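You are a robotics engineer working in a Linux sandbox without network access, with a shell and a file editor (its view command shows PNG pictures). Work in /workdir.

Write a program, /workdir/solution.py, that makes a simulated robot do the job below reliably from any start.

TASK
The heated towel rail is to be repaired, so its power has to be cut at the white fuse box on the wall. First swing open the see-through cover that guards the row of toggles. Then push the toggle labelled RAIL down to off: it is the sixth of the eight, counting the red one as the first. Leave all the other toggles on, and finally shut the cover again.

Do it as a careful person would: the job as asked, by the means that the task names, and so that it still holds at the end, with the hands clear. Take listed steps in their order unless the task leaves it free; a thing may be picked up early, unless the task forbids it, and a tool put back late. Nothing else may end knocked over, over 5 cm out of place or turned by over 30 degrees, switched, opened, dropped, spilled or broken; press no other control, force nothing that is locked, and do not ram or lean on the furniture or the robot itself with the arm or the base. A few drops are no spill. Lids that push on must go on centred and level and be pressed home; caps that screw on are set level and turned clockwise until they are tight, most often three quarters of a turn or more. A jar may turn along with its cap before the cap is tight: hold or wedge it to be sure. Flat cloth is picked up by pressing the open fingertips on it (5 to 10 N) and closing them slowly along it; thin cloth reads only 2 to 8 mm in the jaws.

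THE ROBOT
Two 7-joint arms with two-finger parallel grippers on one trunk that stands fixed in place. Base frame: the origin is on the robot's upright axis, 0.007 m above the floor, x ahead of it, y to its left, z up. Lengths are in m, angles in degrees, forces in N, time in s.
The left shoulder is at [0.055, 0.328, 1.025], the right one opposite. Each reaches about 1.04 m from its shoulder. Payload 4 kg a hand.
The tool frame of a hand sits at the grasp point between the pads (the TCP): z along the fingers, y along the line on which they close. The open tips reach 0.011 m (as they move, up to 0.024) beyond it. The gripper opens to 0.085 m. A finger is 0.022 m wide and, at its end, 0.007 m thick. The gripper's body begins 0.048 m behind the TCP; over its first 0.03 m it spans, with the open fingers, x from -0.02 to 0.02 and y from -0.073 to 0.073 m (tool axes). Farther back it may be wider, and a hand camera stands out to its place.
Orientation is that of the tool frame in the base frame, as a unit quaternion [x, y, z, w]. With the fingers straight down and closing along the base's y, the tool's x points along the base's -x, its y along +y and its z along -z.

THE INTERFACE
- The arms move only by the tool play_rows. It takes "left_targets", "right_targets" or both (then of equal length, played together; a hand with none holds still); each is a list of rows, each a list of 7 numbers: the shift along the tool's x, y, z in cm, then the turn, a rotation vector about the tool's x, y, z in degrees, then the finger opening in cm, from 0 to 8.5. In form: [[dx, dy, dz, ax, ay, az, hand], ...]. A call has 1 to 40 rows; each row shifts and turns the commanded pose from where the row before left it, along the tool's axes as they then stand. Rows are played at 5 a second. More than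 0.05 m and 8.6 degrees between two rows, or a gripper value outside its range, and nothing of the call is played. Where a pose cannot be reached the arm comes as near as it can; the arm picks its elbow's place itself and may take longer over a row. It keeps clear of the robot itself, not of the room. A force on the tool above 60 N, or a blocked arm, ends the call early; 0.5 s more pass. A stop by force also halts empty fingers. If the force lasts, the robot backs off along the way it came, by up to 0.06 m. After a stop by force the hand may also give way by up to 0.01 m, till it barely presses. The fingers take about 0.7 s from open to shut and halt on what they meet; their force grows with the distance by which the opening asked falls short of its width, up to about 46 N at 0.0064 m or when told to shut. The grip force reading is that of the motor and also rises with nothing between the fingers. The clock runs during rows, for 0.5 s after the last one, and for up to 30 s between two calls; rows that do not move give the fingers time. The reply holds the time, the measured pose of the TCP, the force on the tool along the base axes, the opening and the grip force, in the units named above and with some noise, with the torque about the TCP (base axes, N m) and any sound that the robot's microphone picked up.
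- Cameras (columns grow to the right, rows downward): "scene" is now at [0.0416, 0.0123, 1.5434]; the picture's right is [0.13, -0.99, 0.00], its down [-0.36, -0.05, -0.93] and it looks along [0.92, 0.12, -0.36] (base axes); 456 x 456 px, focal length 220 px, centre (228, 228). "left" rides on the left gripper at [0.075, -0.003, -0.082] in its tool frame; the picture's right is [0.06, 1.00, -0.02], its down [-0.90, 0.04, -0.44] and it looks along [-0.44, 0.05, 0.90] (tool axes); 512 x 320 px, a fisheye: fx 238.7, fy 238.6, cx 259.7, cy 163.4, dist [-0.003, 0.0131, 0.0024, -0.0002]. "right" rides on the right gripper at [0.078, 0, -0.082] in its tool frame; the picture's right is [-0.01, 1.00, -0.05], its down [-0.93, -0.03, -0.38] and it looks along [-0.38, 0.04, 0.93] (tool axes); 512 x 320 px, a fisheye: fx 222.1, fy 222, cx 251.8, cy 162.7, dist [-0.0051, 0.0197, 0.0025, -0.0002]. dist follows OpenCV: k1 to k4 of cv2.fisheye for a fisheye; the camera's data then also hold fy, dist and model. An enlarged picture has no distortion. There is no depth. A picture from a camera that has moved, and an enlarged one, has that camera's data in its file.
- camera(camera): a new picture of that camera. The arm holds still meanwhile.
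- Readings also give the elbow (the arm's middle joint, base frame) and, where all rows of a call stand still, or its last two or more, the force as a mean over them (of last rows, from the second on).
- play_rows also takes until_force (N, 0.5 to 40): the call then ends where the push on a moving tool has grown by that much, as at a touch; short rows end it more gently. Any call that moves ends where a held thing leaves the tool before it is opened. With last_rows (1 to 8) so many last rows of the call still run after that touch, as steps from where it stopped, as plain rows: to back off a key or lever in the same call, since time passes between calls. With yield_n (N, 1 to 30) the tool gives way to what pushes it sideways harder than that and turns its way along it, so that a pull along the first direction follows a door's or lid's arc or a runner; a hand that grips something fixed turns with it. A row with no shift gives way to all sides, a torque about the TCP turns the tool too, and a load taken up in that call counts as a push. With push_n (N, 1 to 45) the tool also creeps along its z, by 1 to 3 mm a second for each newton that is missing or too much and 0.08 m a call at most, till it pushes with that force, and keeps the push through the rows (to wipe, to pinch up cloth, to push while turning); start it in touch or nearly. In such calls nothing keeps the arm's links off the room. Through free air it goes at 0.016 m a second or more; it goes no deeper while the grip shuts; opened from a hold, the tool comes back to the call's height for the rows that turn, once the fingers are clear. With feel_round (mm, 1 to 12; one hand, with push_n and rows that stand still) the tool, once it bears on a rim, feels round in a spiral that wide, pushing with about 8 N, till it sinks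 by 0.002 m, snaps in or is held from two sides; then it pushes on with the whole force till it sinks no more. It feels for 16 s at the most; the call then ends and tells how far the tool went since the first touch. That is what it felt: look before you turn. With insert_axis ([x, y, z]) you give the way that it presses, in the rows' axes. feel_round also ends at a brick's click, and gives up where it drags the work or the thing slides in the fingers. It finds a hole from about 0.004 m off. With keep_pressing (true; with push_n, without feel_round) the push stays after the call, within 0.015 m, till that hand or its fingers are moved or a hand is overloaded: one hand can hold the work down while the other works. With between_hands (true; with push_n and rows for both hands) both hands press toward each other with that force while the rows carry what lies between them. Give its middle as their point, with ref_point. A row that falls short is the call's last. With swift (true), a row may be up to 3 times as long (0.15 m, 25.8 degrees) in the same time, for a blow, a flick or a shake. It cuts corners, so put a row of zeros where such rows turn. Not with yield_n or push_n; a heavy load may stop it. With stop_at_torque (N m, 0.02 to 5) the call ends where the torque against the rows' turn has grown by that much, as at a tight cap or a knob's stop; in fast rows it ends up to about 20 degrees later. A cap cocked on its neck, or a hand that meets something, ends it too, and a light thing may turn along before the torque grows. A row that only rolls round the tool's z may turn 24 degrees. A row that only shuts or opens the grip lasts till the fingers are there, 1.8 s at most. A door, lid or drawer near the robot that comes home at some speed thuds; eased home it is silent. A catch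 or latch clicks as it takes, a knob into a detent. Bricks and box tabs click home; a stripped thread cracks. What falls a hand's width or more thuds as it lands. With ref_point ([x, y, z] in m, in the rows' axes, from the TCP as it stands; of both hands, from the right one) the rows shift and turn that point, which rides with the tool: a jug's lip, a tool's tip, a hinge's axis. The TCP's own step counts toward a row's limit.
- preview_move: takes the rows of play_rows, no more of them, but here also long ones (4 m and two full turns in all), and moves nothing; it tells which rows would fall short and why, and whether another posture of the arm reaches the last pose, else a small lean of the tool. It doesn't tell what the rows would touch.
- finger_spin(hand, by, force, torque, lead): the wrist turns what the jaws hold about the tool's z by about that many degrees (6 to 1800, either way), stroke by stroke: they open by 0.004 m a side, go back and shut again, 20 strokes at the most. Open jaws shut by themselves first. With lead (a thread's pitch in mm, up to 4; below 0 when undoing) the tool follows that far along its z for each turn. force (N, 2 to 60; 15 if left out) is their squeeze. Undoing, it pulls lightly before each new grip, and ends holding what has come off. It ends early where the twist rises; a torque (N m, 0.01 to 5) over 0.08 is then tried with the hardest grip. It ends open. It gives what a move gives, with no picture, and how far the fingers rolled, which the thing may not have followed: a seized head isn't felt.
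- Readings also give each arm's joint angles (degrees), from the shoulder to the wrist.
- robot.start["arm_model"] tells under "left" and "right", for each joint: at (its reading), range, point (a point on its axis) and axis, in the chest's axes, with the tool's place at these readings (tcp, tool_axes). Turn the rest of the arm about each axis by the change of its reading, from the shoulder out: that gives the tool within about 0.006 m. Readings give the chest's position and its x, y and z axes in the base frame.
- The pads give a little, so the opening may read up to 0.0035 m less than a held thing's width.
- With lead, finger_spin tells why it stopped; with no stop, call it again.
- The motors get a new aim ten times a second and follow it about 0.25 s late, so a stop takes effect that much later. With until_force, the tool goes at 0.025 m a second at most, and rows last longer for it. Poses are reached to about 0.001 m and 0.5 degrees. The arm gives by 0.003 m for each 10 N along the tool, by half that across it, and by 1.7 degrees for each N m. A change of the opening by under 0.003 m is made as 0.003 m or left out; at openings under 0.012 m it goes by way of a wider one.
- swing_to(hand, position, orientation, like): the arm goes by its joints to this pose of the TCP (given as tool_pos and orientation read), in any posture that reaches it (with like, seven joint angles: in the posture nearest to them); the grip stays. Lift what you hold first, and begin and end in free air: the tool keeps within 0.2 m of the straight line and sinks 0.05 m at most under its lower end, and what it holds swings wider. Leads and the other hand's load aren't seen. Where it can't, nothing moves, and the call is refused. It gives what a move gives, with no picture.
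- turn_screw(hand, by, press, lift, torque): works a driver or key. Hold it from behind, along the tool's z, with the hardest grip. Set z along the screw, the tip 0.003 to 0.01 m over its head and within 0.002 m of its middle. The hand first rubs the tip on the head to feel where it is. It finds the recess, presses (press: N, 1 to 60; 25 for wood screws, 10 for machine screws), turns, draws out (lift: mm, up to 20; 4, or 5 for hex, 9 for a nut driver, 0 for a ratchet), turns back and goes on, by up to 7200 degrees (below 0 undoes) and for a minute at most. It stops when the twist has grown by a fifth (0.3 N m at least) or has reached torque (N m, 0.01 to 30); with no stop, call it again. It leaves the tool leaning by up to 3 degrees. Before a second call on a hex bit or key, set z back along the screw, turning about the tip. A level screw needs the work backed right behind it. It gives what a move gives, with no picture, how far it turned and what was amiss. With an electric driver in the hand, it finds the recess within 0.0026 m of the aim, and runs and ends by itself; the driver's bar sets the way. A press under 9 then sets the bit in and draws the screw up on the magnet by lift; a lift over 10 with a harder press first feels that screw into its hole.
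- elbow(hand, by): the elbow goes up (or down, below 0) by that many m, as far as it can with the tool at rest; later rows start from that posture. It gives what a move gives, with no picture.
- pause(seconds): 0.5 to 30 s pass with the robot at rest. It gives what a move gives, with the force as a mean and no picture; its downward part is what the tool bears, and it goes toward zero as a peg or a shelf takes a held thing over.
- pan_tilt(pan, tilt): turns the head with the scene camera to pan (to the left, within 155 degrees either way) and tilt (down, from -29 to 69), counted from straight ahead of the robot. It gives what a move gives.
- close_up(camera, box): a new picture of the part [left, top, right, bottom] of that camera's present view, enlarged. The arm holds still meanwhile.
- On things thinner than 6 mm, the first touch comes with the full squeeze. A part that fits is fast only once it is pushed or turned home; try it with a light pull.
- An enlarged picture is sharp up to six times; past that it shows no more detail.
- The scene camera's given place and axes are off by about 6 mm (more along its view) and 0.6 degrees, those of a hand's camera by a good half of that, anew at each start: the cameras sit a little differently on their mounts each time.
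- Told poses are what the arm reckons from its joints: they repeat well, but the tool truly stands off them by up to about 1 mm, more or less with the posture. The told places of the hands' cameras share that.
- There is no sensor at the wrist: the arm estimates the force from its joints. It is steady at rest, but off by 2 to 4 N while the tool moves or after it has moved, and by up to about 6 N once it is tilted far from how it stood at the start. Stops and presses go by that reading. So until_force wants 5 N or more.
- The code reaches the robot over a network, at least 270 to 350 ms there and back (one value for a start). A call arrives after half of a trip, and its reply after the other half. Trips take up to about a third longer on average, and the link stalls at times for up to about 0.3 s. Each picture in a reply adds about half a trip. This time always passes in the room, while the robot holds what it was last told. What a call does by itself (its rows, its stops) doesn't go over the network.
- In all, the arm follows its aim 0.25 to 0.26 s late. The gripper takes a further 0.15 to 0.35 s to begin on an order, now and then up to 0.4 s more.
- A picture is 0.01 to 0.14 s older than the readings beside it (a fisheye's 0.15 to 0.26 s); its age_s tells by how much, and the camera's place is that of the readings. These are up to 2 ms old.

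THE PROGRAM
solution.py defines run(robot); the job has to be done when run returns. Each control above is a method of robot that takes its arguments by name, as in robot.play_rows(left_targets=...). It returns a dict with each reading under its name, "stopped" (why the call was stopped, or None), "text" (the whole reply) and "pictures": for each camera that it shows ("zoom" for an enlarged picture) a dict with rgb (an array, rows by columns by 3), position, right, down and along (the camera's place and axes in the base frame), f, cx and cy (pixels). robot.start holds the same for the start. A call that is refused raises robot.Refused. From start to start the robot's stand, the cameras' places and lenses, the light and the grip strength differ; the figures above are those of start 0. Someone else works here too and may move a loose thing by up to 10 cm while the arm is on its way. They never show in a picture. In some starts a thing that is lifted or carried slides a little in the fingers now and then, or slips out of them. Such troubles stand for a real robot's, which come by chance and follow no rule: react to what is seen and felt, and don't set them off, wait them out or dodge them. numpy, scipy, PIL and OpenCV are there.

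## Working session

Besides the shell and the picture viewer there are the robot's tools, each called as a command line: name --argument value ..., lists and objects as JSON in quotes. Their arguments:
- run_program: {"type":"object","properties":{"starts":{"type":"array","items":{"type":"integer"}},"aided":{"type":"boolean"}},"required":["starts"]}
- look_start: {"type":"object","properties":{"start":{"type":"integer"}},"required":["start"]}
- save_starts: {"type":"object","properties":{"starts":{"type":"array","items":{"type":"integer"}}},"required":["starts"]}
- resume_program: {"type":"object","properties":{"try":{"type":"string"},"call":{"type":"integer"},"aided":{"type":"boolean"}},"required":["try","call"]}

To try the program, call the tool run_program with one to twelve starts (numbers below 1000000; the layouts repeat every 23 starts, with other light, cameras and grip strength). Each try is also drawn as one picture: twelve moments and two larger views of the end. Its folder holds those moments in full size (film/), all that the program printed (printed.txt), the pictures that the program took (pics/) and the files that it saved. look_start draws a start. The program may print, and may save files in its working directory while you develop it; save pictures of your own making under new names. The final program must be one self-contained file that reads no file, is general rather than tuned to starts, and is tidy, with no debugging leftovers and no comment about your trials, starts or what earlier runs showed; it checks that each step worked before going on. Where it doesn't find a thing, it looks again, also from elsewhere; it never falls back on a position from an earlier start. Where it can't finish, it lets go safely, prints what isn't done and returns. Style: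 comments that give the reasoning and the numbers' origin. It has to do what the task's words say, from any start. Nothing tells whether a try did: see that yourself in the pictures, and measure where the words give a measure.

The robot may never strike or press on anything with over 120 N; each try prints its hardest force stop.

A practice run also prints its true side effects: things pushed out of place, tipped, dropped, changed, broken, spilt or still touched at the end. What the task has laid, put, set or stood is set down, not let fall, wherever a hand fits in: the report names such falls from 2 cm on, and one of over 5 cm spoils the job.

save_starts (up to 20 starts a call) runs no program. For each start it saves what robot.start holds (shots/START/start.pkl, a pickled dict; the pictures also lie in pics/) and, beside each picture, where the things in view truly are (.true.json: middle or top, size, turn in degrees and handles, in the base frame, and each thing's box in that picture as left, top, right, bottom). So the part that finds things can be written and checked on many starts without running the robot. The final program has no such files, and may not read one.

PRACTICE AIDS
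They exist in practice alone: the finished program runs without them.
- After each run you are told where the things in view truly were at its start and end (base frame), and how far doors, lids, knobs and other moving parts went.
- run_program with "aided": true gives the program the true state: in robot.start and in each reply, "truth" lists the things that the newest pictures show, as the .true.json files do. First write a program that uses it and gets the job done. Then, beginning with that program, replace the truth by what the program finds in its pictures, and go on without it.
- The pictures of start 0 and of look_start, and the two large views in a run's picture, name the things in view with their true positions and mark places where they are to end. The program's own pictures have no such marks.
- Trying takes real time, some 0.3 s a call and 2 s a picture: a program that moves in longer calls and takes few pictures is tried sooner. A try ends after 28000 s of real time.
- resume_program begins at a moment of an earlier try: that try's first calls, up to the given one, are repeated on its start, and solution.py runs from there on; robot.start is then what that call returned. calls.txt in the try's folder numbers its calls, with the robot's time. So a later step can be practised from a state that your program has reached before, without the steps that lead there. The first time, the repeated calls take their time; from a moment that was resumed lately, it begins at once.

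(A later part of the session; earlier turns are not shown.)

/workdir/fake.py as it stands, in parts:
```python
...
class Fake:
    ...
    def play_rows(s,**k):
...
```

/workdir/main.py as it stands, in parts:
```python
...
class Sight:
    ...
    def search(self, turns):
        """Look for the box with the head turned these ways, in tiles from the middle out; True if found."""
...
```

```bash
cd /workdir && sed -n 560,782p main_v5.py; cat dev.py; cat bd.py
```

```text
                             ball_angles(fore.inv() * pose[1] * TOOL_AT_ZERO.inv())])
        for ball in (slice(0, 3), slice(4, 7)):
            flipped = q.copy()
            flipped[:, ball] = q[:, ball] * [1, -1, 1] - np.sign(q[:, ball]) * [180, 0, 180]
            q = np.concatenate([q, flipped])
        return q[(np.abs(q) < self.limits + 10.0).all(axis=1)] * self.sense


class Arm:
    """Moves one arm. The room tells how far points are off the wall, the furniture and the cover."""

    def __init__(self, robot, hand, room):
        self.robot, self.hand, self.room = robot, hand, room
        self.links = Linkage(robot.start, hand)
        self.reading = robot.start
        self.jaws = WIDE_JAWS
        self.aim = None         # where the last rows were to end, if they weren't stopped
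        self.rest = None        # where it waits, hanging down, once it has been made ready
        self.way_back = []      # the poses by which it leaves its present work
        position, orientation = self.pose
        picture = robot.start["pictures"][hand]
        self.eye = orientation.inv().apply(picture["position"] - position)
        self.gaze = orientation.inv().apply(np.array(picture["along"]))

    @property
    def pose(self):
        return (np.array(self.reading[f"{self.hand}_tool_pos"]),
                Rotation.from_quat(self.reading[f"{self.hand}_orientation"]))

    @property
    def joints(self):
        return np.array(self.reading[f"{self.hand}_joint angles"])

    @property
    def width(self):
        return self.reading[f"{self.hand}_grip_width"]

    def place_of(self, tool_point):
        position, orientation = self.pose
        return position + orientation.apply(tool_point)

    def is_at(self, pose, within):
        position, orientation = self.pose
        return (np.linalg.norm(position - pose[0]) < within
                and np.degrees((orientation.inv() * pose[1]).magnitude()) < 2.5)

    # Over many rows the elbow wanders, till it meets the furniture beside the robot or a joint comes
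    # to its end. So a long way goes in legs, between which the posture is set right, the tool at rest.

    def strain(self, postures):
        """A cost for each posture: for joints near their ends, a straight wrist, an elbow near wall or neck."""
        elbows = self.links.places(postures)[0]
        margin = np.delete(self.links.limits - np.abs(postures), 3, axis=1).min(axis=1)     # the bend is given
        return (shortfall(margin, 35.0, 15.0) + shortfall(margin, 5.0, 1.0)
                + shortfall(np.abs(postures[:, 5]), 18.0, 12.0)
                + shortfall(self.room.off_furniture(elbows), ELBOW_CLEARANCE + 0.1, 0.04)
                + shortfall(self.room.off_furniture(elbows), ELBOW_CLEARANCE, 0.005)
                + shortfall(np.linalg.norm(elbows[:, :2], axis=1), NECK_CLEARANCE + 0.07, 0.025))

    def outlook(self, postures, leg, plan):
        """For each posture, the worst strain on the leg, plus the least cost of the planned legs after it."""
        costs = np.zeros(len(postures))
        for shift, turn in steps(leg[0], leg[1:], 0.025):
            before, postures = postures, self.links.stepped(postures, shift, turn)
            racing = (np.abs(postures - before).max(axis=1) / 25.0) ** 2
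            costs = np.maximum(costs, self.strain(postures) + racing)
        next_postures, next_costs = plan[0]
        return min(len(leg) - 1, 3) * costs + (swing_costs(postures, next_postures) + next_costs).min(axis=1)

    def travel(self, pose, work=(), most=np.inf):
        """Go through free air to where the work begins, unless it costs more than most; True if it did."""
        way = legs(self.pose, pose)
        ahead = [[pose, *work]] + (legs([pose, *work][-1], self.rest) if self.rest else [])
        firsts, last = [self.links.postures(leg[0]) for leg in way + ahead], self.links.postures(ahead[-1][-1])
        if self.links.slack(pose) < 0.0 or not all(len(postures) for postures in [*firsts, last]):
            return False
        # For each leg, the postures from which it may begin and what all that follows then costs.
        # It has to end as it began: with the wrist bent backward, the joints beside it have no room left.
        plan = [(last, 50.0 * (last[:, 5] < 0))]
        for leg, postures in reversed(list(zip(way + ahead, firsts))):
            plan.insert(0, (postures, self.outlook(postures, leg, plan)))
        if (plan[0][1] + swing_costs(self.joints[None], plan[0][0])).min() > most:
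            return False
        for k, leg in enumerate(way):
            self.settle(leg, plan[k:])
            if not self.follow(leg[1:], step=0.035):
                return False
        if work:
            self.settle(ahead[0], plan[len(way):])
        return self.is_at(pose, 0.01)

    def settle(self, leg, plan):
        """Swing on the spot into a posture that suits the leg, if that is clearly better than staying."""
        postures, costs = plan[0]
        for _ in range(3):      # a swing may be refused, or end short of the posture asked
            totals = costs + swing_costs(self.joints[None], postures)[0]
            better = np.argsort(totals)[:np.sum(totals + 1.0 < self.outlook(self.joints[None], leg, plan[1:]))]
            posture = next(filter(self.may_swing, postures[better]), None)
            if posture is None:
                return
            with contextlib.suppress(self.robot.Refused):
                self.reading = self.robot.swing_to(hand=self.hand, position=leg[0][0].tolist(),
                                                   orientation=leg[0][1].as_quat().tolist(), like=posture.tolist())

    def may_swing(self, posture):
        """Whether the straight way in the joints is clear, and well within what swing_to allows."""
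        elbows, wrists, tips, tools = self.links.places(np.linspace(self.joints, posture, 25))
        if (np.linalg.norm(tips - np.linspace(tips[0], tips[-1], 25), axis=1).max() > 0.15
                or tips[:, 2].min() < tips[[0, -1], 2].min() - 0.035):
            return False
        parts = [tips, tips + tools.apply(self.eye), wrists]
        gaps = [self.room.off_furniture(elbows) - ELBOW_CLEARANCE]
        gaps += [off(part) - HAND_CLEARANCE for part in parts
                 for off in (self.room.off_wall, self.room.off_furniture, self.room.off_cover)]
        gaps += [np.linalg.norm(part[:, :2], axis=1) - NECK_CLEARANCE for part in parts + [elbows]]
        # What begins nearer than that may not come nearer still.
        return all(gap.min() > min(0.0, gap[0] - 0.01) for gap in gaps)

    def make_ready(self, position):
        """Take the hanging hand to its resting place, and there roll it till its camera is on the left."""
        hanging = tool_orientation(0.0, -90.0)
        roll = (hanging.inv() * self.pose[1]).as_rotvec(degrees=True)[2]
        if abs(self.joints[6] - self.links.sense[6] * roll) > 180.0:    # the last joint must go the long way
            roll -= np.copysign(360.0, roll)
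        for share in (1.0, 0.5, 0.0):
            pose = position, hanging * Rotation.from_euler("z", share * roll, degrees=True)
            if not self.is_at(pose, 0.01):
                self.travel(pose)
        self.rest = position, hanging
        self.withdraw()

    def withdraw(self):
        """Leave the work the way it came, and go to rest."""
        way, self.way_back = self.way_back, []
        if way and not self.follow(way, step=0.012):
            self.follow(way[-1:], step=0.012)
        if self.rest and not any(self.is_at(self.rest, 0.02) or self.travel(self.rest) for _ in range(2)):
            raise Trouble(f"the {self.hand} arm did not get to its rest")

    def play(self, rows, **options):
        """Play rows of shift and turn at the present opening; True if they weren't cut short."""
        rows = [[*map(float, row), 100.0 * self.jaws] for row in rows]
        for k in range(0, len(rows), 40):
            self.reading = self.robot.play_rows(**{f"{self.hand}_targets": rows[k:k + 40]}, **options)
            if self.reading["stopped"] or "out of reach" in self.reading["text"]:
                return False
        return True

    def follow(self, poses, step=0.02, loaded=False, **options):
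        """Go through the poses in rows of at most step; True if they weren't stopped.

        Rows add to the commanded pose. Under load they are counted from the last aim: counted from
        the measured pose, what the arm has given way would be added again with each call.
        """
        start = self.aim if loaded and self.aim else self.pose
        rows, axes = [], start[1]
        for shift, turn in steps(start, poses, step):
            rows.append(axes.inv().apply([100.0 * shift, turn]).ravel())
            axes = Rotation.from_rotvec(turn, degrees=True) * axes
        self.aim = poses[-1] if self.play(rows, **options) else None
        return self.aim is not None

    def creep(self, poses):
        """Go the last centimetres, halting at a touch; True if it came to the last pose."""
        # 10 N is clear of the 2 to 4 N by which the force reading wanders in motion.
        if self.follow(poses, step=0.005, until_force=10) and not self.is_at(poses[-1], 0.001):
            self.follow(poses[-1:], step=0.002, until_force=10)
        return self.is_at(poses[-1], 0.003)

    def push(self, direction, force, free_way, step):
        """Push until the force has grown by that much; True if it did. The stop eases it off again."""
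        position, orientation = self.pose
        # At its softest the outstretched arm gives about 1.6 mm for each newton.
        goal = position + direction * (free_way + 0.0016 * force)
        step = max(step, np.linalg.norm(goal - position) / 39)      # one call: the growth counts per call
        return not self.follow([(goal, orientation)], step=step, until_force=force)

    def set_jaws(self, opening):
        self.jaws = opening
        self.play([np.zeros(6)])


# ----------------------------------------------------------------------------------- the job

def fin_slack(angle):
    """The reach to be kept in hand at the fin: more where the cover has to be pressed home."""
    return np.interp(angle, [30.0, 60.0], [0.022, LEAST_SLACK])


class Job:
    def __init__(self, robot):
        self.sight = Sight(robot)
        self.arms = [Arm(robot, hand, self) for hand in HANDS]
        self.angle = 0.0        # the cover's, as last seen or felt
        self.spot = OPENING_SPOT
        self.spans = {}         # for each arm, the cover's angles between which it reaches the fin

    @property
    def box(self):
        return self.sight.box

    def off_wall(self, points):
        return (points - self.box.hinge) @ self.box.out

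    def off_furniture(self, points):
        u, n, _ = self.box.local(points).T
        return np.hypot(np.maximum(FURNITURE_U - u, 0.0), np.maximum(n - FURNITURE_N, 0.0)) * self.box.mm

    def off_cover(self, points):
        local = self.box.local(points, self.angle)
        return np.linalg.norm(local - np.clip(local, TRAY[0], TRAY[1]), axis=-1) * self.box.mm

    def resting_place(self, arm):
        """Near where the hand hangs: low enough for the head to see over the wrist, and with room to roll."""
        u, n, z = self.box.local(arm.pose[0])
        # The camera's bracket sweeps 0.14 m; only the wall within 0.45 m of the box is taken to be flat.
        return self.box.point((min(u, 720.0), max(n, 240.0), min(z, -350.0)))

    def handy_heading(self, arm, point):
        """A heading that keeps the wrist bent, and away from its camera: there its joints have room."""
        return min(bearing(point - arm.links.shoulder) - self.box.yaw - 22.0, 20.0)

    # Finding the box


# ---- development wrapper: logs only
import pickle as _pk, time as _tm
_LOG=[]; _DATA=[]; _T={}
def _log(*a): _LOG.append(' '.join(str(x) for x in a))
def _r(v,n=1): return np.round(np.asarray(v,float),n).tolist()
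class _Spy:
    def __init__(s,r): s._r=r; s.start=r.start; s.Refused=r.Refused; s._tr(r.start)
    def _tr(s,r):
        for x in r.get('truth') or []: _T[x['name']]=x
    def __getattr__(s,n):
        def f(**k):
            try: r=getattr(s._r,n)(**k); s._tr(r)
            except s.Refused as e: _log('REFUSED',n,_r(k.get('like',0),0),str(e)[:200]); raise
            if n=='play_rows':
                h='left' if 'left_targets' in k else 'right'
                ex=[l[:110] for l in r['text'].split('\n') if not l.startswith(('left_','right_','clock','chest','head','left joints','right joints','stops so'))]
                b=_T.get('job').box or _true() or Box([0,0,0],0,1)
                _log('  ',h[0],len(k[h+'_targets']),k.get('until_force',''),'t',r['clock'],_r(b.local(np.array(r[h+'_tool_pos']))),'F',_r(wall_axes(b.yaw)@r[h+'_force'],0),'w',r[h+'_grip_width'],'q',[int(v) for v in r[h+'_joint angles']],'el',[int(v) for v in b.local(np.array(r[h+'_elbow']))],_now(),_T.get('towel rail breaker',{}).get('now'),*ex)
            if 'click' in r['text'] and 'keys' not in _T: _T['keys']=1; _log('KEYS',[(k,r[k]) for k in r if k not in s.start],r['text'].count('click'))
            if n=='swing_to':
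                h=k['hand']; b=_T['job'].box
                ex=[l[:110] for l in r['text'].split('\n') if not l.startswith(('left_','right_','clock','chest','head','left joints','right joints','stops so'))]
                _log('  S',h[0],'t',r['clock'],[int(v) for v in b.local(np.array(r[h+'_tool_pos']))],'q',[int(v) for v in r[h+'_joint angles']],'dq',int(np.abs(np.array(r[h+'_joint angles'])-k['like']).max()),'el',[int(v) for v in b.local(np.array(r[h+'_elbow']))],_now(),*ex)
            if n=='close_up': _T['pic']=(k['camera'],r['pictures']['zoom'])
            return r
        return f
def _now(): return _T.get('fuse box cover',{}).get('now')
def _true():
    c=_T.get('c0')
    if not c: return None
    h=np.array(c['handles'][0]);p=np.array(c['pivot'])
    return Box([p[0],p[1],h[2]],(bearing(h-p)+c['now']+92.25+180)%360-180,np.linalg.norm((h-p)[:2])/.4055)
def _wrap(o,n,after):
    g=getattr(o,n) if not isinstance(o,dict) else o[n]
    def f(*a,**k):
        t=_tm.process_time(); r=g(*a,**k); after(r,_tm.process_time()-t,*a); return r
    if isinstance(o,dict): o[n]=f
    else: setattr(o,n,f)
def _bx(b): return None if b is None else (b.hinge,b.yaw,b.scale)
def _m(r,t,s,cam):
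    tb=_true(); _DATA.append(('measure',_T['pic'],r,_bx(s.box),_bx(tb)))
    _log('MEASURE',cam,r,'%.1fs'%t,'n',len(s.traced[-1][1].points) if r else '', 'scale %.3f'%s.box.scale,'mount',_r(s.mounts[cam],2),*(['err fin',_r(tb.local(s.box.point(FIN_MIDDLE))-FIN_MIDDLE),'hinge',_r(tb.local(s.box.hinge))] if tb else []))
def _c(r,t,view,box,angles):
    a=angles[r.argmax()]; far=abs(angles-a)>2
    _DATA.append(('cover',_T['pic'],(view.position,view.axes),_bx(box),angles,_now()))
    _log('COVER',view.camera,'%.1fs'%t,'%.1f'%a,'true',_now(),'score %.2f next %.2f'%(r.max(),r[far].max() if far.any() else 0))
def _g(r,t,view,box,i):
    if i==0: _DATA.append(('toggle',_T['pic'],(view.position,view.axes),_bx(box))); _log('TOGGLE')
    _LOG[-1]+=' %.2f'%r
_wrap(Sight,'measure',_m); _wrap(globals(),'cover_scores',_c); _wrap(globals(),'toggle_reading',_g)
_wrap(Job,'__init__',lambda r,t,s,*a:_T.update(job=s))
_wrap(Job,'locate',lambda r,t,s:_log('SPANS','%.1fs'%t,{a.hand:_r(v) for a,v in s.spans.items()}))
_wrap(Job,'swing',lambda r,t,s,arm,end:_log('SWING',arm.hand,end,r,'felt %.1f'%s.angle,'true',_now()))
_wrap(Arm,'travel',lambda r,t,s,*a:_log('TRAVEL','ok' if r else 'FAILED',s.hand,'%.1f'%getattr(s,'cost',0),'%.1fs'%t))
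_wrap(Job,'take_fin',lambda r,t,s,arm,end:_log('TAKE',arm.hand,r))
_wrap(Job,'push_toggle',lambda r,t,s,arm,gap:_log('PUSH',arm.hand,gap,r,'heading %.0f'%(bearing(arm.pose[1].apply(UP))-s.box.yaw),'pitch %.1f'%np.degrees(arm.pose[1].apply(UP)[2])))
_run=run
def run(robot):
    spy=_Spy(robot); _T['c0']=_T.get('fuse box cover')
    try: _run(spy)
    finally:
        open('log.txt','w').write('\n'.join(_LOG)+'\n'); _pk.dump(_DATA,open('data.pkl','wb'))
import sys,glob,re
for f in sorted(glob.glob('runs/%s*/log.txt'%sys.argv[1])):
    L=open(f).read().split('\n'); print(f)
    for i,l in enumerate(L):
        if l.startswith('BEAR'):
            k=i-1
            while re.match(r' +[lr] 1  t',L[k]): k-=1
            for x in L[k:i+3]:
                m=re.search(r'(\[.*?\]) F (\[.*?\]) w (\S+)',x)
                print('  ',re.sub(r'\.0\b|,','',m[1]+m[2])+' '+m[3]+' '+' '.join(x.split('] ')[-1].split()[1:6]) if m else x)
        if l.startswith(('PUSH','TOGGLE')): print(l)
```

```bash
cd /workdir && ls runs | tail -30; for d in runs/036*; do echo $d; grep -n -E '^ +[lr] [0-9]+ (18|29|40) |^PUSH|^TOGGLE' $d/log.txt | cut -c1-260 | head -14; done
```

```text
027_start1001
027_start1011
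032_start1005
032_start1006
033_start1005
033_start1007
033_start1010
034_start1005
034_start1007
034_start1010
035_start2004
035_start2008
035_start2010
035_start2030
035_start2034
035_start2049
035_start2055
035_start2058
035_start2071
035_start2074
035_start2093
035_start2098
036_start2008
036_start2058
037_start2008
038_start1007
038_start2008
038_start2058
038_start33
038_start35
runs/036_start2008
125:   r 18 18 t 206.4 [289.4, 4.9, -19.0] F [-0.0, 4.0, -0.0] w 0.026 q [30, 34, 21, 43, 54, 29, 27] el [729, 384, -92] 95.0 0.0143 stopped in row 9 (right hand): the force on the tool changed by as much as was asked; the commanded pose now l
127:   r 21 29 t 210.1 [288.9, 4.8, -21.9] F [1.0, 4.0, -5.0] w 0.0364 q [31, 35, 22, 43, 55, 29, 25] el [726, 387, -93] 95.0 0.0143 stopped in row 9 (right hand): the force on the tool changed by as much as was asked; the commanded pose now l
129:   r 26 40 t 214.1 [289.6, 5.6, -20.3] F [-2.0, 4.0, 1.0] w 0.0268 q [32, 34, 25, 46, 58, 25, 20] el [728, 393, -91] 95.0 0.0142 stopped in row 11 (right hand): the force on the tool changed by as much as was asked; the commanded pose now 
131:PUSH right 0.002 False heading 36 pitch 2.7
139:TOGGLE 0.71 0.60 1.07 1.02 1.00 1.01 1.04 0.94
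149:   r 17 18 t 248.5 [289.6, 3.3, -19.3] F [0.0, 5.0, -2.0] w 0.0268 q [30, 35, 20, 43, 55, 29, 26] el [729, 382, -93] 95.0 0.0142 stopped in row 9 (right hand): the force on the tool changed by as much as was asked; the commanded pose now l
151:   r 21 29 t 252.2 [289.4, 2.9, -19.8] F [2.0, 6.0, -1.0] w 0.0268 q [31, 34, 23, 45, 57, 26, 22] el [728, 387, -92] 95.0 0.0142 stopped in row 9 (right hand): the force on the tool changed by as much as was asked; the commanded pose now l
153:   r 27 40 t 256.2 [289.4, 2.3, -20.4] F [0.0, 5.0, -1.0] w 0.0268 q [32, 34, 27, 48, 61, 22, 16] el [728, 394, -91] 95.0 0.0141 stopped in row 11 (right hand): the force on the tool changed by as much as was asked; the commanded pose now 
155:PUSH right 0.0005 False heading 36 pitch 3.9
163:TOGGLE 0.71 0.59 1.06 1.01 1.01 1.01 1.05 0.95
172:   r 18 18 t 288.1 [288.9, 2.5, -20.1] F [-1.0, 4.0, -2.0] w 0.0268 q [27, 34, 16, 43, 57, 28, 26] el [735, 375, -90] 95.0 0.0134 stopped in row 10 (right hand): the force on the tool changed by as much as was asked; the commanded pose now 
174:   r 20 29 t 291.5 [288.9, 2.2, -20.4] F [-1.0, 3.0, 1.0] w 0.0268 q [28, 34, 16, 44, 58, 28, 25] el [735, 376, -90] 95.0 0.0134 stopped in row 8 (right hand): the force on the tool changed by as much as was asked; the commanded pose now l
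176:   r 26 40 t 295.5 [288.6, 1.6, -20.8] F [-2.0, 5.0, -0.0] w 0.0272 q [29, 34, 19, 46, 60, 25, 21] el [735, 380, -89] 95.0 0.0132 stopped in row 11 (right hand): the force on the tool changed by as much as was asked; the commanded pose now 
178:PUSH right -0.001 False heading 37 pitch 2.1
runs/036_start2058
141:   r 18 18 t 241.2 [287.9, 5.5, -20.0] F [-1.0, -0.0, 4.0] w 0.0259 q [14, 33, 8, 35, 33, 25, 55] el [652, 436, -138] 95.3 0.0146 stopped in row 9 (right hand): the force on the tool changed by as much as was asked; the commanded pose now l
143:   r 20 29 t 244.6 [287.9, 5.0, -20.4] F [-2.0, -2.0, 9.0] w 0.0265 q [14, 33, 8, 35, 33, 24, 54] el [652, 436, -138] 95.3 0.0145 stopped in row 8 (right hand): the force on the tool changed by as much as was asked; the commanded pose now l
145:   r 26 40 t 249.7 [288.4, 4.5, -35.7] F [-0.0, 2.0, 2.0] w 0.0295 q [16, 31, 14, 43, 37, 16, 47] el [653, 449, -132] 95.3 -0.0 stopped in row 16 (right hand): the force on the tool changed by as much as was asked; the commanded pose now 
147:PUSH right 0.002 True heading 33 pitch 3.8
155:TOGGLE 0.75 0.57 1.09 0.99 0.88 -1.09 0.48 0.20
```

```bash
cd /workdir && for d in runs/037*; do echo $d; ls $d; cat $d/printed.txt | cut -c1-200 | head -40; done
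```

```text
runs/037_start2008
calls.txt
film
film.png
pics
printed.txt
solution.py
[-4.9, 3.3, -3.8]
8 [ 0.   0.2 -7.7] [-5.1, 3.0, -2.3] 0.0256 0.1 [0.0144] None
16 [ 0.6  0.  -9.6] [0.3, 4.8, 4.8] 0.0268 3.5 [0.0143] None
22 [  0.4  -0.3 -10.3] [4.6, 4.9, 10.6] 0.0272 5.5 [0.0143] None
26 [  0.5  -0.4 -10.8] [10.6, 5.7, 16.4] 0.028 7.8 [0.0142] None
30 [  0.5  -0.3 -11.3] [13.1, 6.6, 19.6] 0.0284 9.7 [0.0142] None
32 [  0.5  -0.4 -11.5] [14.8, 6.6, 21.8] 0.0284 10.4 [0.0141] None
34 [  0.7  -0.6 -11.8] [16.1, 7.4, 24.3] 0.0288 11.5 [0.014] None
36 [  0.6  -0.6 -11.9] [17.0, 7.1, 24.7] 0.0292 12.1 [0.0139] None
38 [  0.7  -0.6 -12.2] [18.8, 7.6, 27.2] 0.0292 12.8 [0.0138] None
40 [  0.7  -0.3 -12.7] [20.7, 7.8, 29.3] 0.0296 13.1 [0.0137] None
42 [  0.8  -0.3 -12.9] [22.1, 8.0, 31.6] 0.03 14.4 [0.0136] None
44 [  0.8  -0.5 -14.4] [22.3, 7.3, 31.8] 0.03 15.0 [0.0123] None
46 [  0.8  -0.5 -16.3] [21.9, 6.7, 31.5] 0.03 15.1 [0.0102] None
48 [  0.9  -0.6 -18.4] [21.6, 6.6, 31.7] 0.03 14.4 [0.0083] None
50 [  1.   -0.4 -19.8] [21.1, 6.4, 32.0] 0.03 14.1 [0.0068] None
52 [  0.7  -0.2 -22.1] [20.9, 7.6, 32.1] 0.03 15.2 [0.0044] None
54 [  0.9  -0.5 -23.6] [20.5, 7.4, 31.6] 0.03 14.9 [0.0028] None
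56 [  0.8  -0.6 -25.8] [21.1, 7.3, 31.9] 0.03 14.5 [0.0007] None
58 [  0.6  -0.4 -26.6] [21.7, 6.7, 32.2] 0.03 15.4 [-0.0] None
```

```bash
cd /workdir && cat runs/037_start2008/solution.py | tail -30; python3 bd.py 038 | cut -c1-160 | head -90; grep -h 'stopped in row 1 ' runs/038_start2008/calls.txt | head -2; tail -5 runs/038_start2008/calls.txt | cut -c1-300
```

```text
import numpy as np
from scipy.spatial.transform import Rotation
def run(robot):
    r=robot.start; R=Rotation.from_quat(r['right_orientation']); z0=r['right_tool_pos'][2]; p0=np.array(r['right_tool_pos'])
    print(r['right_force']); c=0
    for d in [8,8,6,4,4]+[2]*14:
        c+=d
        r=robot.play_rows(right_targets=[[*R.inv().apply([0,0,-d/20]),0,0,0,2.6]]*2+[[0,0,0,0,0,0,2.6]]*3)
        t=robot.camera(camera='right')
        print(c,(1000*(r['right_tool_pos']-p0)).round(1),r['right_force'],r['right_grip_width'],r['right_gripper_force'],[x['now'] for x in t['truth'] if 'towel' in x['name']],r['stopped'])
        if r['stopped']: break
runs/038_start1007/log.txt
   [281.4 7.1 -11.1][0 3 -1] 0.026 0.0132
   [280 6.5 -14.6][1 2 -1] 0.026 0.0132
   [280 6.5 -19.1][1 2 0] 0.026 0.0132
   [280.6 6.8 -21.6][2 2 4] 0.026 0.0131
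   [280.6 6.7 -21.8][2 1 7] 0.0264 0.0131
   [280.6 6.7 -22.1][2 -3 10] 0.0264 0.0131
   [280.6 6.4 -22.3][2 -6 14] 0.0268 0.0131
   [280.6 6.4 -22.6][2 -9 18] 0.0268 0.0131
   [280.6 6.2 -22.9][1 -9 22] 0.0273 0.013
   [280.8 6.5 -22.9][1 -8 24] 0.0273 0.013
   [280.8 6.4 -23.1][1 -6 26] 0.0273 0.013
   [280.6 6.4 -23.4][1 -8 29] 0.0275 0.0129
   [280.3 4.8 -22.8][2 2 3] 0.026 0.0126 stopped in row 1
   BEAR False left 11.3 corner [293.2, -21.5, -21.1] aim-pose None
   [282 7.4 -15.3][1 2 -1] 0.026 0.0126
   PUSH left 0.002 False heading 2 pitch -0.2
PUSH left 0.002 False heading 2 pitch -0.2
TOGGLE 0.76 0.68 1.11 1.09 0.99 1.02 0.92 0.62
   [281.7 3.9 -10.3][1 2 -1] 0.026 0.0126
   [282.4 4.5 -15.2][1 1 -0] 0.026 0.0126
   [281.9 4 -19.6][-0 2 1] 0.026 0.0126
   [282 4.9 -22.5][1 2 1] 0.026 0.0126
   [282 5 -23][1 -1 6] 0.026 0.0126
   [281.9 4.9 -23.4][-0 -2 9] 0.0264 0.0126
   [281.9 4.9 -23.7][-1 -5 12] 0.0264 0.0125
   [282 4.7 -24][-0 -5 14] 0.0268 0.0125
   [281.9 4.7 -24.2][-0 -7 18] 0.0268 0.0125
   [281.9 4.5 -24.5][-0 -6 20] 0.0273 0.0125
   [281.8 4.8 -24.9][-1 -9 24] 0.0273 0.0124
   [281.8 4.7 -25.1][-0 -7 26] 0.0275 0.0124
   [281.7 4.6 -25.4][-1 -9 30] 0.0275 0.0124
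   [281.4 3.4 -24.2][2 2 2] 0.026 0.0123 stopped in row 1
   BEAR False left 10.1 corner [294.6, -22.8, -22.4] aim-pose None
   [281.1 5.6 -18][0 1 -1] 0.026 0.0123
   PUSH left 0.0005 False heading 2 pitch -0.1
PUSH left 0.0005 False heading 2 pitch -0.1
TOGGLE 0.73 0.68 1.10 1.08 1.00 1.02 0.91 0.67
   [280.5 2.9 -11.7][0 3 -1] 0.026 0.0123
   [280.9 2.9 -14.9][0 2 0] 0.026 0.0123
   [281.2 3.2 -19.3][2 2 -0] 0.026 0.0123
   [281.5 2.6 -23.1][-0 2 2] 0.026 0.0123
   [281.4 3.1 -23.5][-1 0 5] 0.026 0.0123
   [281.3 4.1 -23.6][-1 -2 8] 0.0264 0.0123
   [281.3 4.1 -23.9][-1 -4 11] 0.0264 0.0123
   [281.4 3.9 -24.1][-1 -5 13] 0.0268 0.0122
   [281.5 3.6 -24.5][-1 -4 15] 0.0268 0.0122
   [281.5 3.5 -24.9][-1 -6 19] 0.0273 0.0122
   [281.4 3.2 -25.1][-1 -9 23] 0.0273 0.0122
   [281.4 3.2 -25.3][-1 -7 24] 0.0275 0.0121
   [281.4 3.2 -25.6][-1 -6 27] 0.0275 0.0121
   [281 2.3 -24.5][2 3 0] 0.026 0.012 stopped in row 1
   BEAR False left 9.7 corner [294.2, -23.9, -22.8] aim-pose None
   [280.7 3.1 -18.7][0 1 -0] 0.026 0.012
   PUSH left -0.001 False heading 2 pitch -0.3
PUSH left -0.001 False heading 2 pitch -0.3
TOGGLE 0.74 0.67 1.11 1.08 0.99 1.02 0.88 0.66
runs/038_start2008/log.txt
   [289.9 5.5 -10.9][2 5 -4] 0.0256 0.0144
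   [289.4 6.4 -13.4][0 3 -3] 0.0256 0.0144
   [289.8 6 -18.3][0 4 -2] 0.0256 0.0143
   [289.6 6 -19][-2 3 2] 0.026 0.0143
   [289.6 5.8 -19.5][-3 1 6] 0.0268 0.0143
   [289.9 5.7 -20][-7 -1 10] 0.0272 0.0143
   [289.9 5.7 -20.3][-6 -1 12] 0.0276 0.0143
   [289.6 5.4 -20.5][-8 -3 16] 0.028 0.0143
   [289.6 5.3 -20.9][-9 -3 19] 0.0284 0.0142
   [289.6 5.3 -21.4][-8 -3 21] 0.0288 0.0142
   [289.6 5.3 -21.8][-9 -3 24] 0.0292 0.0142
   [289.3 5.3 -22.2][-9 -3 27] 0.0296 0.0141
   [289.2 5.2 -22.4][-8 -3 29] 0.03 0.0141
   [289.3 4.9 -23.1][-1 4 -1] 0.0264 0.0113 stopped in row 1
   BEAR False left 11.1 corner [282.9, -19.1, -21.5] aim-pose None
   [289.9 4.8 -17.3][1 5 -4] 0.0256 0.0113
   PUSH right 0.002 False heading 35 pitch -0.6
PUSH right 0.002 False heading 35 pitch -0.6
TOGGLE 0.71 0.59 1.07 1.01 1.00 0.79 1.04 0.95
   [290 4.2 -10.2][1 5 -4] 0.0256 0.0113
   [289.7 4.6 -13.9][0 6 -5] 0.0256 0.0113
   [289.9 4.2 -17.6][2 5 -4] 0.026 0.0113
   [289.7 4.1 -21.6][1 4 -3] 0.026 0.0113
   [289.7 4.2 -22.1][-2 3 1] 0.0264 0.0113
   [289.9 4.2 -22.6][-5 1 5] 0.0268 0.0113
   [289.8 4.3 -22.9][-5 0 7] 0.0272 0.0113
   [289.4 4 -23.3][-7 -1 11] 0.0276 0.0113
   [289.4 3.9 -23.7][-8 -1 15] 0.028 0.0113
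   [289.5 3.8 -24.1][-10 -2 18] 0.0288 0.0112
   [289.5 3.6 -24.6][-9 -3 22] 0.0292 0.0112
   [289.6 3.7 -24.8][-8 -3 24] 0.0296 0.0111
   [289.5 3.6 -25.2][-9 -2 28] 0.03 0.0111
229 398.7 s play_rows
230 400.4 s play_rows
231 402.0 s play_rows
232 402.3 s camera
233 402.8 s close_up
```

```bash
cd /workdir && for s in 1007 33 2058 35; do d=runs/038_start$s; python3 - <<E
import re
L=open('$d/log.txt').read().split('\n')
i=next(i for i,l in enumerate(L) if l.startswith('BEAR'))
k=i-1
while re.match(r' +[lr] 1  t',L[k]): k-=1
t=re.search(r' t ([\d.]+)',L[k])[1]
print('$s',L[k][:170]); 
C=open('$d/calls.txt').read().split('\n')
print([c for c in C if c and abs(float(c.split()[1])-float(t))<1.3])
E
done; python3 bd.py 038 | grep -A16 -E 'start(33|2058|35)/' | cut -c1-120
```

```text
1007    l 8 10 t 157.9 [281.4, 7.1, -11.1] F [0.0, 3.0, -1.0] w 0.026 q [25, 45, -37, 48, -81, -11, 17] el [237, 659, -30] 95.7 0.0132
['90 157.9 s play_rows', '91 158.9 s play_rows']
33    l 9 10 t 132.7 [283.7, 7.1, -11.3] F [-2.0, 3.0, 1.0] w 0.0264 q [30, 44, 21, 37, -74, 19, -32] el [510, 595, -68] 95.0 0.0136
['72 132.7 s play_rows', '73 133.7 s play_rows']
2058    r 9 10 t 236.1 [288.6, 4.9, -11.5] F [-0.0, 1.0, 1.0] w 0.0259 q [13, 34, 7, 29, 30, 29, 59] el [648, 428, -144] 95.4 0.0148
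['134 236.1 s play_rows', '135 237.1 s play_rows']
35    l 9 10 t 124.0 [283.9, 4.3, -11.4] F [1.0, 1.0, 1.0] w 0.0264 q [22, 38, -1, 26, -19, 25, -71] el [441, 541, -143] 93.1 0.0148
['66 124.0 s play_rows', '67 125.1 s play_rows']
runs/038_start2058/log.txt
   [288.6 4.9 -11.5][-0 1 1] 0.0259 0.0148
   [288 5.2 -16.2][-0 1 2] 0.0259 0.0148
   [288 4.5 -19.7][0 2 2] 0.0259 0.0147
   [288 4.5 -20.2][-4 -2 7] 0.0265 0.0147
   [288 4.4 -20.7][-6 -5 12] 0.0268 0.0147
   [288 4.3 -21][-7 -8 17] 0.0272 0.0147
   [287.9 4.3 -21.3][-9 -9 19] 0.0275 0.0147
   [288 3.8 -21.6][-11 -10 23] 0.0281 0.0147
   [287.9 3.7 -21.8][-11 -10 24] 0.0284 0.0146
   [287.6 4.2 -22.2][-10 -10 27] 0.0288 0.0146
   [287.6 4.1 -22.6][-12 -12 30] 0.0292 0.0145
   [287.8 3.6 -23][-12 -12 33] 0.0292 0.0145
   [287.4 3.7 -21.3][-1 1 5] 0.0265 0.0143 stopped in row 1
   BEAR False left 13.5 corner [284.7, -18.9, -18.8] aim-pose None
   [288.9 5.6 -16.1][0 0 2] 0.0256 0.0143
   PUSH right 0.002 False heading 32 pitch 0.6
--
runs/038_start33/log.txt
   [283.7 7.1 -11.3][-2 3 1] 0.0264 0.0136
   [283.8 7.3 -15][-3 1 2] 0.0264 0.0136
   [284.2 7 -18.5][-2 1 3] 0.0264 0.0135
   [284.3 6.9 -19.3][-3 -2 7] 0.0272 0.0135
   [284.4 6.9 -19.5][-3 -2 9] 0.0276 0.0134
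   [284.4 6.9 -19.8][-5 -5 13] 0.0279 0.0134
   [284.4 6.8 -20.3][-5 -9 18] 0.0283 0.0134
   [284.4 6.6 -20.6][-5 -8 20] 0.0289 0.0134
   [284.4 6.6 -20.9][-5 -7 21] 0.0293 0.0133
   [284.3 6.5 -21.5][-7 -10 26] 0.0296 0.0133
   [284.2 6.4 -21.8][-6 -8 28] 0.03 0.0132
   [284.4 6.4 -23][-5 -8 28] 0.0304 0.012
   [283.9 5.9 -23.8][-3 0 4] 0.0268 0.0092 stopped in row 1
   BEAR False left 10.7 corner [289.5, -20.8, -23.2] aim-pose None
   [283.8 7.8 -18.8][-2 2 2] 0.0264 0.0092
   PUSH left 0.002 False heading 13 pitch -0.3
--
runs/038_start35/log.txt
   [283.9 4.3 -11.4][1 1 1] 0.0264 0.0148
   [284 4.4 -14.8][-0 0 3] 0.0264 0.0148
   [283.9 4.4 -18.2][-0 0 3] 0.0264 0.0148
   [284 5 -19.2][-1 -2 7] 0.0267 0.0148
   [284.1 4.9 -19.4][-1 -4 10] 0.0267 0.0147
   [284.3 5.1 -19.6][-2 -7 13] 0.0273 0.0147
   [284.3 5.1 -21.2][-3 -9 16] 0.0273 0.0135
   [284.6 5.1 -23.6][-3 -7 16] 0.0273 0.0108
   [284.3 5.1 -25.7][-2 -5 16] 0.0273 0.0087
   [284.4 5.1 -29.4][-2 -5 16] 0.0273 0.0048
   [284.4 5 -32.3][-2 -6 15] 0.0273 0.0015
   [284.4 5.1 -34.1][-1 -7 17] 0.0273 -0.0
   [284.4 5 -34.4][-2 -10 22] 0.0276 -0.0
   BEAR True left -0.3 corner [288.4, -18.8, -33.3] aim-pose [-1.3, -3.3, -23.5]
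   [283.9 4.4 -25.6][1 0 -1] 0.0264 -0.0
   PUSH left 0.002 True heading 13 pitch 1.1
```

```bash
cd /workdir && cat > solution.py <<'E'
import numpy as np
from scipy.spatial.transform import Rotation
def run(robot):
    r=robot.start
    h='right' if r['right_grip_width']<0.03 else 'left'
    R=Rotation.from_quat(r[h+'_orientation']); p0=np.array(r[h+'_tool_pos'])
    print(h,r[h+'_force'])
    ax=R.inv().apply([0,0,-1.0]).tolist()
    def show(tag,r):
        t=robot.camera(camera=h)
        ex=[l[:400] for l in r['text'].split('\n') if not l.startswith(('left_','right_','clock','chest','head','left joints','right joints'))]
        print(tag,r['clock'],(1000*(r[h+'_tool_pos']-p0)).round(1),r[h+'_force'],r[h+'_grip_width'],[x['now'] for x in t['truth'] if 'towel' in x['name']],r['stopped'],ex)
    r=robot.play_rows(**{h+'_targets':[[*R.inv().apply([0,0,-0.35]),0,0,0,2.6]]*2}); show('near',r)
    for f in (20,20,32,32,42,42,42):
        r=robot.play_rows(**{h+'_targets':[[0,0,0,0,0,0,2.6]]*10},push_n=f,insert_axis=ax); show(f,r)
        if r['stopped']: break
E
```

```text
(no output)
```

resume_program --try "038_start1007" --call 90 --aided true

```text
start 1007: the program ran to its end; ended at 177 s after 12 calls; force stops 0; side effects: fuses rail is still touched; picture: runs/039_start1007/film.png
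truly, at the start (base frame, m): fuse box cover middle [0.763, -0.159, 1.353], turned to 16.4 degrees (shut 0.0, open 110.0); key safe door middle [0.517, -0.492, 1.258], turned to 0.0 degrees (shut 0.0, open 110.0); wind-up torch switch middle [0.549, -0.403, 0.771], slid to 0.0 (shut 0.0, open 0.013); shoe dryer timer middle [0.477, -0.335, 0.734], turned to 0.0 degrees (shut 0.0, open 180.0); torch crank middle [0.611, -0.462, 0.781], turned to 0.0 degrees (shut 0.0, open 360.0); wind-up torch middle [0.58, -0.433, 0.745], turned -133.0 degrees
truly, at the end (base frame, m): fuse box cover middle [0.803, 0.099, 1.353], turned to 95.7 degrees (shut 0.0, open 110.0); towel rail breaker middle [0.764, -0.259, 1.329], slid to -0.0 (shut 0.0, open 0.013); laundry breaker middle [0.795, -0.226, 1.342], slid to 0.0132 (shut 0.0, open 0.013); store sockets breaker middle [0.733, -0.292, 1.342], slid to 0.0132 (shut 0.0, open 0.013); bench sockets breaker middle [0.827, -0.193, 1.342], slid to 0.0132 (shut 0.0, open 0.013); boiler breaker middle [0.702, -0.325, 1.342], slid to 0.0132 (shut 0.0, open 0.013); lights breaker middle [0.858, -0.16, 1.342], slid to 0.0132 (shut 0.0, open 0.013); rcd switch middle [0.889, -0.127, 1.342], slid to 0.0132 (shut 0.0, open 0.013); rcd test button middle [0.894, -0.132, 1.4], slid to -0.0 (shut 0.0, open 0.003); key safe door middle [0.517, -0.492, 1.258], turned to 0.0 degrees (shut 0.0, open 110.0); shoe dryer timer middle [0.477, -0.335, 0.734], turned to 0.0 degrees (shut 0.0, open 180.0); torch crank middle [0.611, -0.462, 0.781], turned to 0.0 degrees (shut 0.0, open 360.0); wind-up torch middle [0.58, -0.433, 0.745], turned -133.0 degrees
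truly, parts that move: fuse box cover turns from 0 (shut) to 110 (open) degrees: 16.4 at the start, 16.2 to 95.7 on the way, 95.7 at the end; key safe door turns from 0 (shut) to 110 (open) degrees: 0 at the start, 0 to 0 on the way, 0 at the end; wind-up torch switch slides from 0 (shut) to 13 (open) mm: 0 at the start, 0 to 0 on the way, 0 at the end; shoe dryer timer turns from 0 (shut) to 180 (open) degrees: 0 at the start, 0 to 0 on the way, 0 at the end; torch crank turns from 0 (shut) to 360 (open) degrees: 0 at the start, 0 to 0 on the way, 0 at the end; towel rail breaker slides from 0 (shut) to 13 (open) mm: 13.2 at the start, -0 to 13.2 on the way, -0 at the end; laundry breaker slides from 0 (shut) to 13 (open) mm: 13.2 at the start, 13.2 to 13.2 on the way, 13.2 at the end; store sockets breaker slides from 0 (shut) to 13 (open) mm: 13.2 at the start, 13.2 to 13.2 on the way, 13.2 at the end
left [-2.0, 1.7, -1.1]
near 159.1 [ 0.9  0.1 -6.7] [-2.5, 0.8, 0.1] 0.026 [0.0132] None []
20 162.4 [ -0.4   0.  -11.2] [7.5, -8.1, 20.3] 0.0273 [0.013] None []
20 165.7 [ -0.4   0.  -11.2] [6.9, -7.7, 19.7] 0.0268 [0.0129] None []
32 169.0 [ -0.6   0.1 -12.8] [12.9, -12.9, 31.5] 0.0275 [0.0121] None []
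32 172.3 [ -0.4   0.3 -14.4] [12.9, -12.1, 31.8] 0.0275 [0.0106] None []
42 176.1 [  0.   -0.1 -23.7] [-1.2, -1.1, 3.1] 0.026 [-0.0] stopped in row 10 (left hand): the arm was blocked (hand on something outside); the commanded pose is now the measured one ['stops so far: 1', 'stopped in row 10 (left hand): the arm was blocked (hand on something outside); the commanded pose is now the measured one']
```

```bash
cd /workdir && cat > solution.py <<'E'
import numpy as np
from scipy.spatial.transform import Rotation
def run(robot):
    r=robot.start
    h='right' if r['right_grip_width']<0.03 else 'left'
    R=Rotation.from_quat(r[h+'_orientation']); p0=np.array(r[h+'_tool_pos']); q0=np.array(r[h+'_joint angles'])
    print(h,r[h+'_force']); c=0
    for d in [16,8,6,6]+[3]*14:
        c+=d
        r=robot.play_rows(**{h+'_targets':[[*R.inv().apply([0,0,-d/20]),0,0,0,2.6]]*2})
        p=1000*(r[h+'_tool_pos']-p0)
        print(c,'lag %.1f'%(c+p[2]),p.round(1),r[h+'_force'],r[h+'_grip_width'],'rot %.1f'%np.degrees((Rotation.from_quat(r[h+'_orientation'])*R.inv()).magnitude()),[x['now'] for x in r['truth'] if 'towel' in x['name']],(r['stopped'] or '')[:60])
        if r['stopped'] or np.linalg.norm(r[h+'_force'])>54: break
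E
```

```text
(no output)
```

resume_program --try "038_start1007" --call 90 --aided true

```text
start 1007: the program ran to its end; ended at 174 s after 13 calls; force stops 0; side effects: fuses rail is still touched; picture: runs/040_start1007/film.png
truly, at the start (base frame, m): fuse box cover middle [0.763, -0.159, 1.353], turned to 16.4 degrees (shut 0.0, open 110.0); key safe door middle [0.517, -0.492, 1.258], turned to 0.0 degrees (shut 0.0, open 110.0); wind-up torch switch middle [0.549, -0.403, 0.771], slid to 0.0 (shut 0.0, open 0.013); shoe dryer timer middle [0.477, -0.335, 0.734], turned to 0.0 degrees (shut 0.0, open 180.0); torch crank middle [0.611, -0.462, 0.781], turned to 0.0 degrees (shut 0.0, open 360.0); wind-up torch middle [0.58, -0.433, 0.745], turned -133.0 degrees
truly, at the end (base frame, m): fuse box cover middle [0.803, 0.099, 1.353], turned to 95.7 degrees (shut 0.0, open 110.0); towel rail breaker middle [0.764, -0.259, 1.329], slid to -0.0 (shut 0.0, open 0.013); laundry breaker middle [0.795, -0.226, 1.342], slid to 0.0132 (shut 0.0, open 0.013); store sockets breaker middle [0.733, -0.292, 1.342], slid to 0.0132 (shut 0.0, open 0.013); bench sockets breaker middle [0.827, -0.193, 1.342], slid to 0.0132 (shut 0.0, open 0.013); boiler breaker middle [0.702, -0.325, 1.342], slid to 0.0132 (shut 0.0, open 0.013); lights breaker middle [0.858, -0.16, 1.342], slid to 0.0132 (shut 0.0, open 0.013); rcd switch middle [0.889, -0.127, 1.342], slid to 0.0132 (shut 0.0, open 0.013); rcd test button middle [0.894, -0.132, 1.4], slid to -0.0 (shut 0.0, open 0.003); key safe door middle [0.517, -0.492, 1.258], turned to 0.0 degrees (shut 0.0, open 110.0); shoe dryer timer middle [0.477, -0.335, 0.734], turned to 0.0 degrees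 (shut 0.0, open 180.0); torch crank middle [0.611, -0.462, 0.781], turned to 0.0 degrees (shut 0.0, open 360.0); wind-up torch middle [0.58, -0.433, 0.745], turned -133.0 degrees
truly, parts that move: fuse box cover turns from 0 (shut) to 110 (open) degrees: 16.4 at the start, 16.4 to 95.7 on the way, 95.7 at the end; key safe door turns from 0 (shut) to 110 (open) degrees: 0 at the start, 0 to 0 on the way, 0 at the end; wind-up torch switch slides from 0 (shut) to 13 (open) mm: 0 at the start, 0 to 0 on the way, 0 at the end; shoe dryer timer turns from 0 (shut) to 180 (open) degrees: 0 at the start, 0 to 0 on the way, 0 at the end; torch crank turns from 0 (shut) to 360 (open) degrees: 0 at the start, 0 to 0 on the way, 0 at the end; towel rail breaker slides from 0 (shut) to 13 (open) mm: 13.2 at the start, -0 to 13.2 on the way, -0 at the end; laundry breaker slides from 0 (shut) to 13 (open) mm: 13.2 at the start, 13.2 to 13.2 on the way, 13.2 at the end; store sockets breaker slides from 0 (shut) to 13 (open) mm: 13.2 at the start, 13.2 to 13.2 on the way, 13.2 at the end
left [-2.0, 1.7, -1.1]
16 lag 5.7 [  0.2   0.8 -10.3] [0.1, -1.0, 4.9] 0.026 rot 0.6 [0.0132] 
24 lag 13.3 [ -0.3   1.3 -10.7] [0.4, -1.8, 9.7] 0.0264 rot 1.1 [0.0132] 
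30 lag 19.2 [ -0.3   1.1 -10.8] [4.0, -4.5, 16.2] 0.0268 rot 1.6 [0.0131] 
36 lag 24.8 [ -0.3   1.  -11.2] [6.8, -6.7, 21.9] 0.0273 rot 2.0 [0.0131] 
39 lag 27.5 [ -0.1   1.  -11.5] [7.8, -8.0, 24.6] 0.0273 rot 2.3 [0.0131] 
42 lag 30.3 [ -0.1   0.9 -11.7] [9.2, -9.3, 27.2] 0.0275 rot 2.5 [0.013] 
45 lag 33.1 [  0.    1.  -11.9] [10.4, -11.0, 29.3] 0.0275 rot 2.8 [0.013] 
48 lag 35.3 [  0.1   1.1 -12.7] [10.9, -12.0, 31.2] 0.0275 rot 2.8 [0.0122] 
51 lag 34.7 [  0.1   1.  -16.3] [9.9, -11.3, 31.1] 0.0275 rot 2.8 [0.0087] 
54 lag 35.0 [ -0.2   1.1 -19. ] [10.5, -11.0, 31.3] 0.0275 rot 2.8 [0.006] 
57 lag 35.6 [ -0.1   0.9 -21.4] [10.3, -9.2, 31.9] 0.0275 rot 2.9 [0.0034] 
60 lag 35.2 [  0.3   1.  -24.8] [9.0, -10.3, 32.0] 0.0275 rot 3.0 [0.0001] 
63 lag 39.5 [  0.2   1.  -23.5] [-1.6, -0.5, 1.6] 0.026 rot 3.3 [-0.0] stopped in row 2 (left hand): the arm was blocked (hand on s
```

resume_program --try "038_start33" --call 72 --aided true

```text
start 33: the program ran to its end; ended at 149 s after 13 calls; force stops 0; side effects: fuses rail is still touched; picture: runs/041_start33/film.png
truly, at the start (base frame, m): fuse box cover middle [0.921, -0.048, 1.392], turned to 0.0 degrees (shut 0.0, open 110.0); key safe door middle [0.612, -0.322, 1.294], turned to 0.0 degrees (shut 0.0, open 110.0); key safe right wheel middle [0.56, -0.363, 1.419], turned to 0.0 degrees (shut 0.0, open 324.0); key safe middle wheel middle [0.61, -0.318, 1.419], turned to 0.0 degrees (shut 0.0, open 324.0); key safe left wheel middle [0.66, -0.272, 1.419], turned to 0.0 degrees (shut 0.0, open 324.0)
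truly, at the end (base frame, m): fuse box cover middle [0.944, 0.261, 1.392], turned to 95.0 degrees (shut 0.0, open 110.0); key safe left wheel middle [0.66, -0.272, 1.419], turned to 0.0 degrees (shut 0.0, open 324.0); key safe door middle [0.612, -0.322, 1.294], turned to 0.0 degrees (shut 0.0, open 110.0); key safe right wheel middle [0.56, -0.363, 1.419], turned to 0.0 degrees (shut 0.0, open 324.0); key safe middle wheel middle [0.61, -0.318, 1.419], turned to 0.0 degrees (shut 0.0, open 324.0)
truly, parts that move: fuse box cover turns from 0 (shut) to 110 (open) degrees: 0 at the start, 0 to 95.1 on the way, 95 at the end; key safe door turns from 0 (shut) to 110 (open) degrees: 0 at the start, 0 to 0 on the way, 0 at the end; key safe right wheel turns from 0 (shut) to 324 (open) degrees: 0 at the start, 0 to 0 on the way, 0 at the end; key safe middle wheel turns from 0 (shut) to 324 (open) degrees: 0 at the start, 0 to 0 on the way, 0 at the end; key safe left wheel turns from 0 (shut) to 324 (open) degrees: 0 at the start, 0 to 0 on the way, 0 at the end
left [-0.5, 3.1, 0.6]
16 lag 7.9 [-1.1 -0.4 -8.1] [5.8, 1.1, 9.5] 0.0276 rot 0.7 [] 
24 lag 15.3 [-1.3 -0.4 -8.7] [10.5, -2.9, 16.5] 0.0283 rot 1.4 [] 
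30 lag 20.7 [-1.6 -0.1 -9.3] [13.6, -4.5, 20.9] 0.0293 rot 1.8 [] 
36 lag 26.0 [ -2.3   0.1 -10. ] [17.3, -5.2, 25.7] 0.0296 rot 2.4 [] 
39 lag 28.8 [ -2.3   0.1 -10.2] [18.6, -5.7, 27.6] 0.03 rot 2.6 [] 
42 lag 29.6 [ -2.5   0.2 -12.4] [19.1, -6.2, 28.6] 0.03 rot 2.5 [] 
45 lag 30.8 [ -2.7   0.3 -14.2] [16.8, -3.6, 28.7] 0.03 rot 2.5 [] 
48 lag 31.1 [ -2.7   0.  -16.9] [16.8, -4.6, 28.7] 0.03 rot 2.5 [] 
51 lag 30.8 [ -2.4   0.3 -20.2] [16.4, -4.7, 28.1] 0.03 rot 2.7 [] 
54 lag 31.3 [ -2.4   0.2 -22.7] [17.0, -4.9, 29.1] 0.03 rot 2.7 [] 
57 lag 33.3 [ -2.5   0.4 -23.7] [18.2, -5.6, 30.8] 0.0304 rot 2.8 [] 
60 lag 36.0 [ -2.4   0.3 -24. ] [21.0, -6.6, 33.6] 0.0308 rot 3.0 [] 
63 lag 41.2 [ -2.9   0.4 -21.8] [3.8, 0.8, 5.5] 0.0268 rot 3.6 [] stopped in row 2 (left hand): the arm was blocked (hand on s
```

```bash
cd /workdir && cat > solution.py <<'E'
import numpy as np
from scipy.spatial.transform import Rotation
def run(robot):
    r=robot.start
    h='right' if r['right_grip_width']<0.03 else 'left'
    R=Rotation.from_quat(r[h+'_orientation']); p0=np.array(r[h+'_tool_pos'])
    print(h,r[h+'_force'],r[h+'_joint angles']); c=0
    def show(r):
        p=1000*(r[h+'_tool_pos']-p0)
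        print(c,r['clock'],'lag %.1f'%(c+p[2]),p.round(1),r[h+'_force'],r[h+'_grip_width'],r[h+'_gripper_force'],[x['now'] for x in r['truth'] if 'towel' in x['name']],r[h+'_joint angles'],(r['stopped'] or '')[:60])
    for d in [30,14]:
        c+=d
        r=robot.play_rows(**{h+'_targets':[[*R.inv().apply([0,0,-d/50]),0,0,0,2.6]]*5}); show(r)
    for w in (2.0,1.4,1.0):
        r=robot.play_rows(**{h+'_targets':[[0,0,0,0,0,0,w]]}); show(r)
        if r['stopped']: break
    r=robot.pause(seconds=1); show(r)
E
```

```text
(no output)
```

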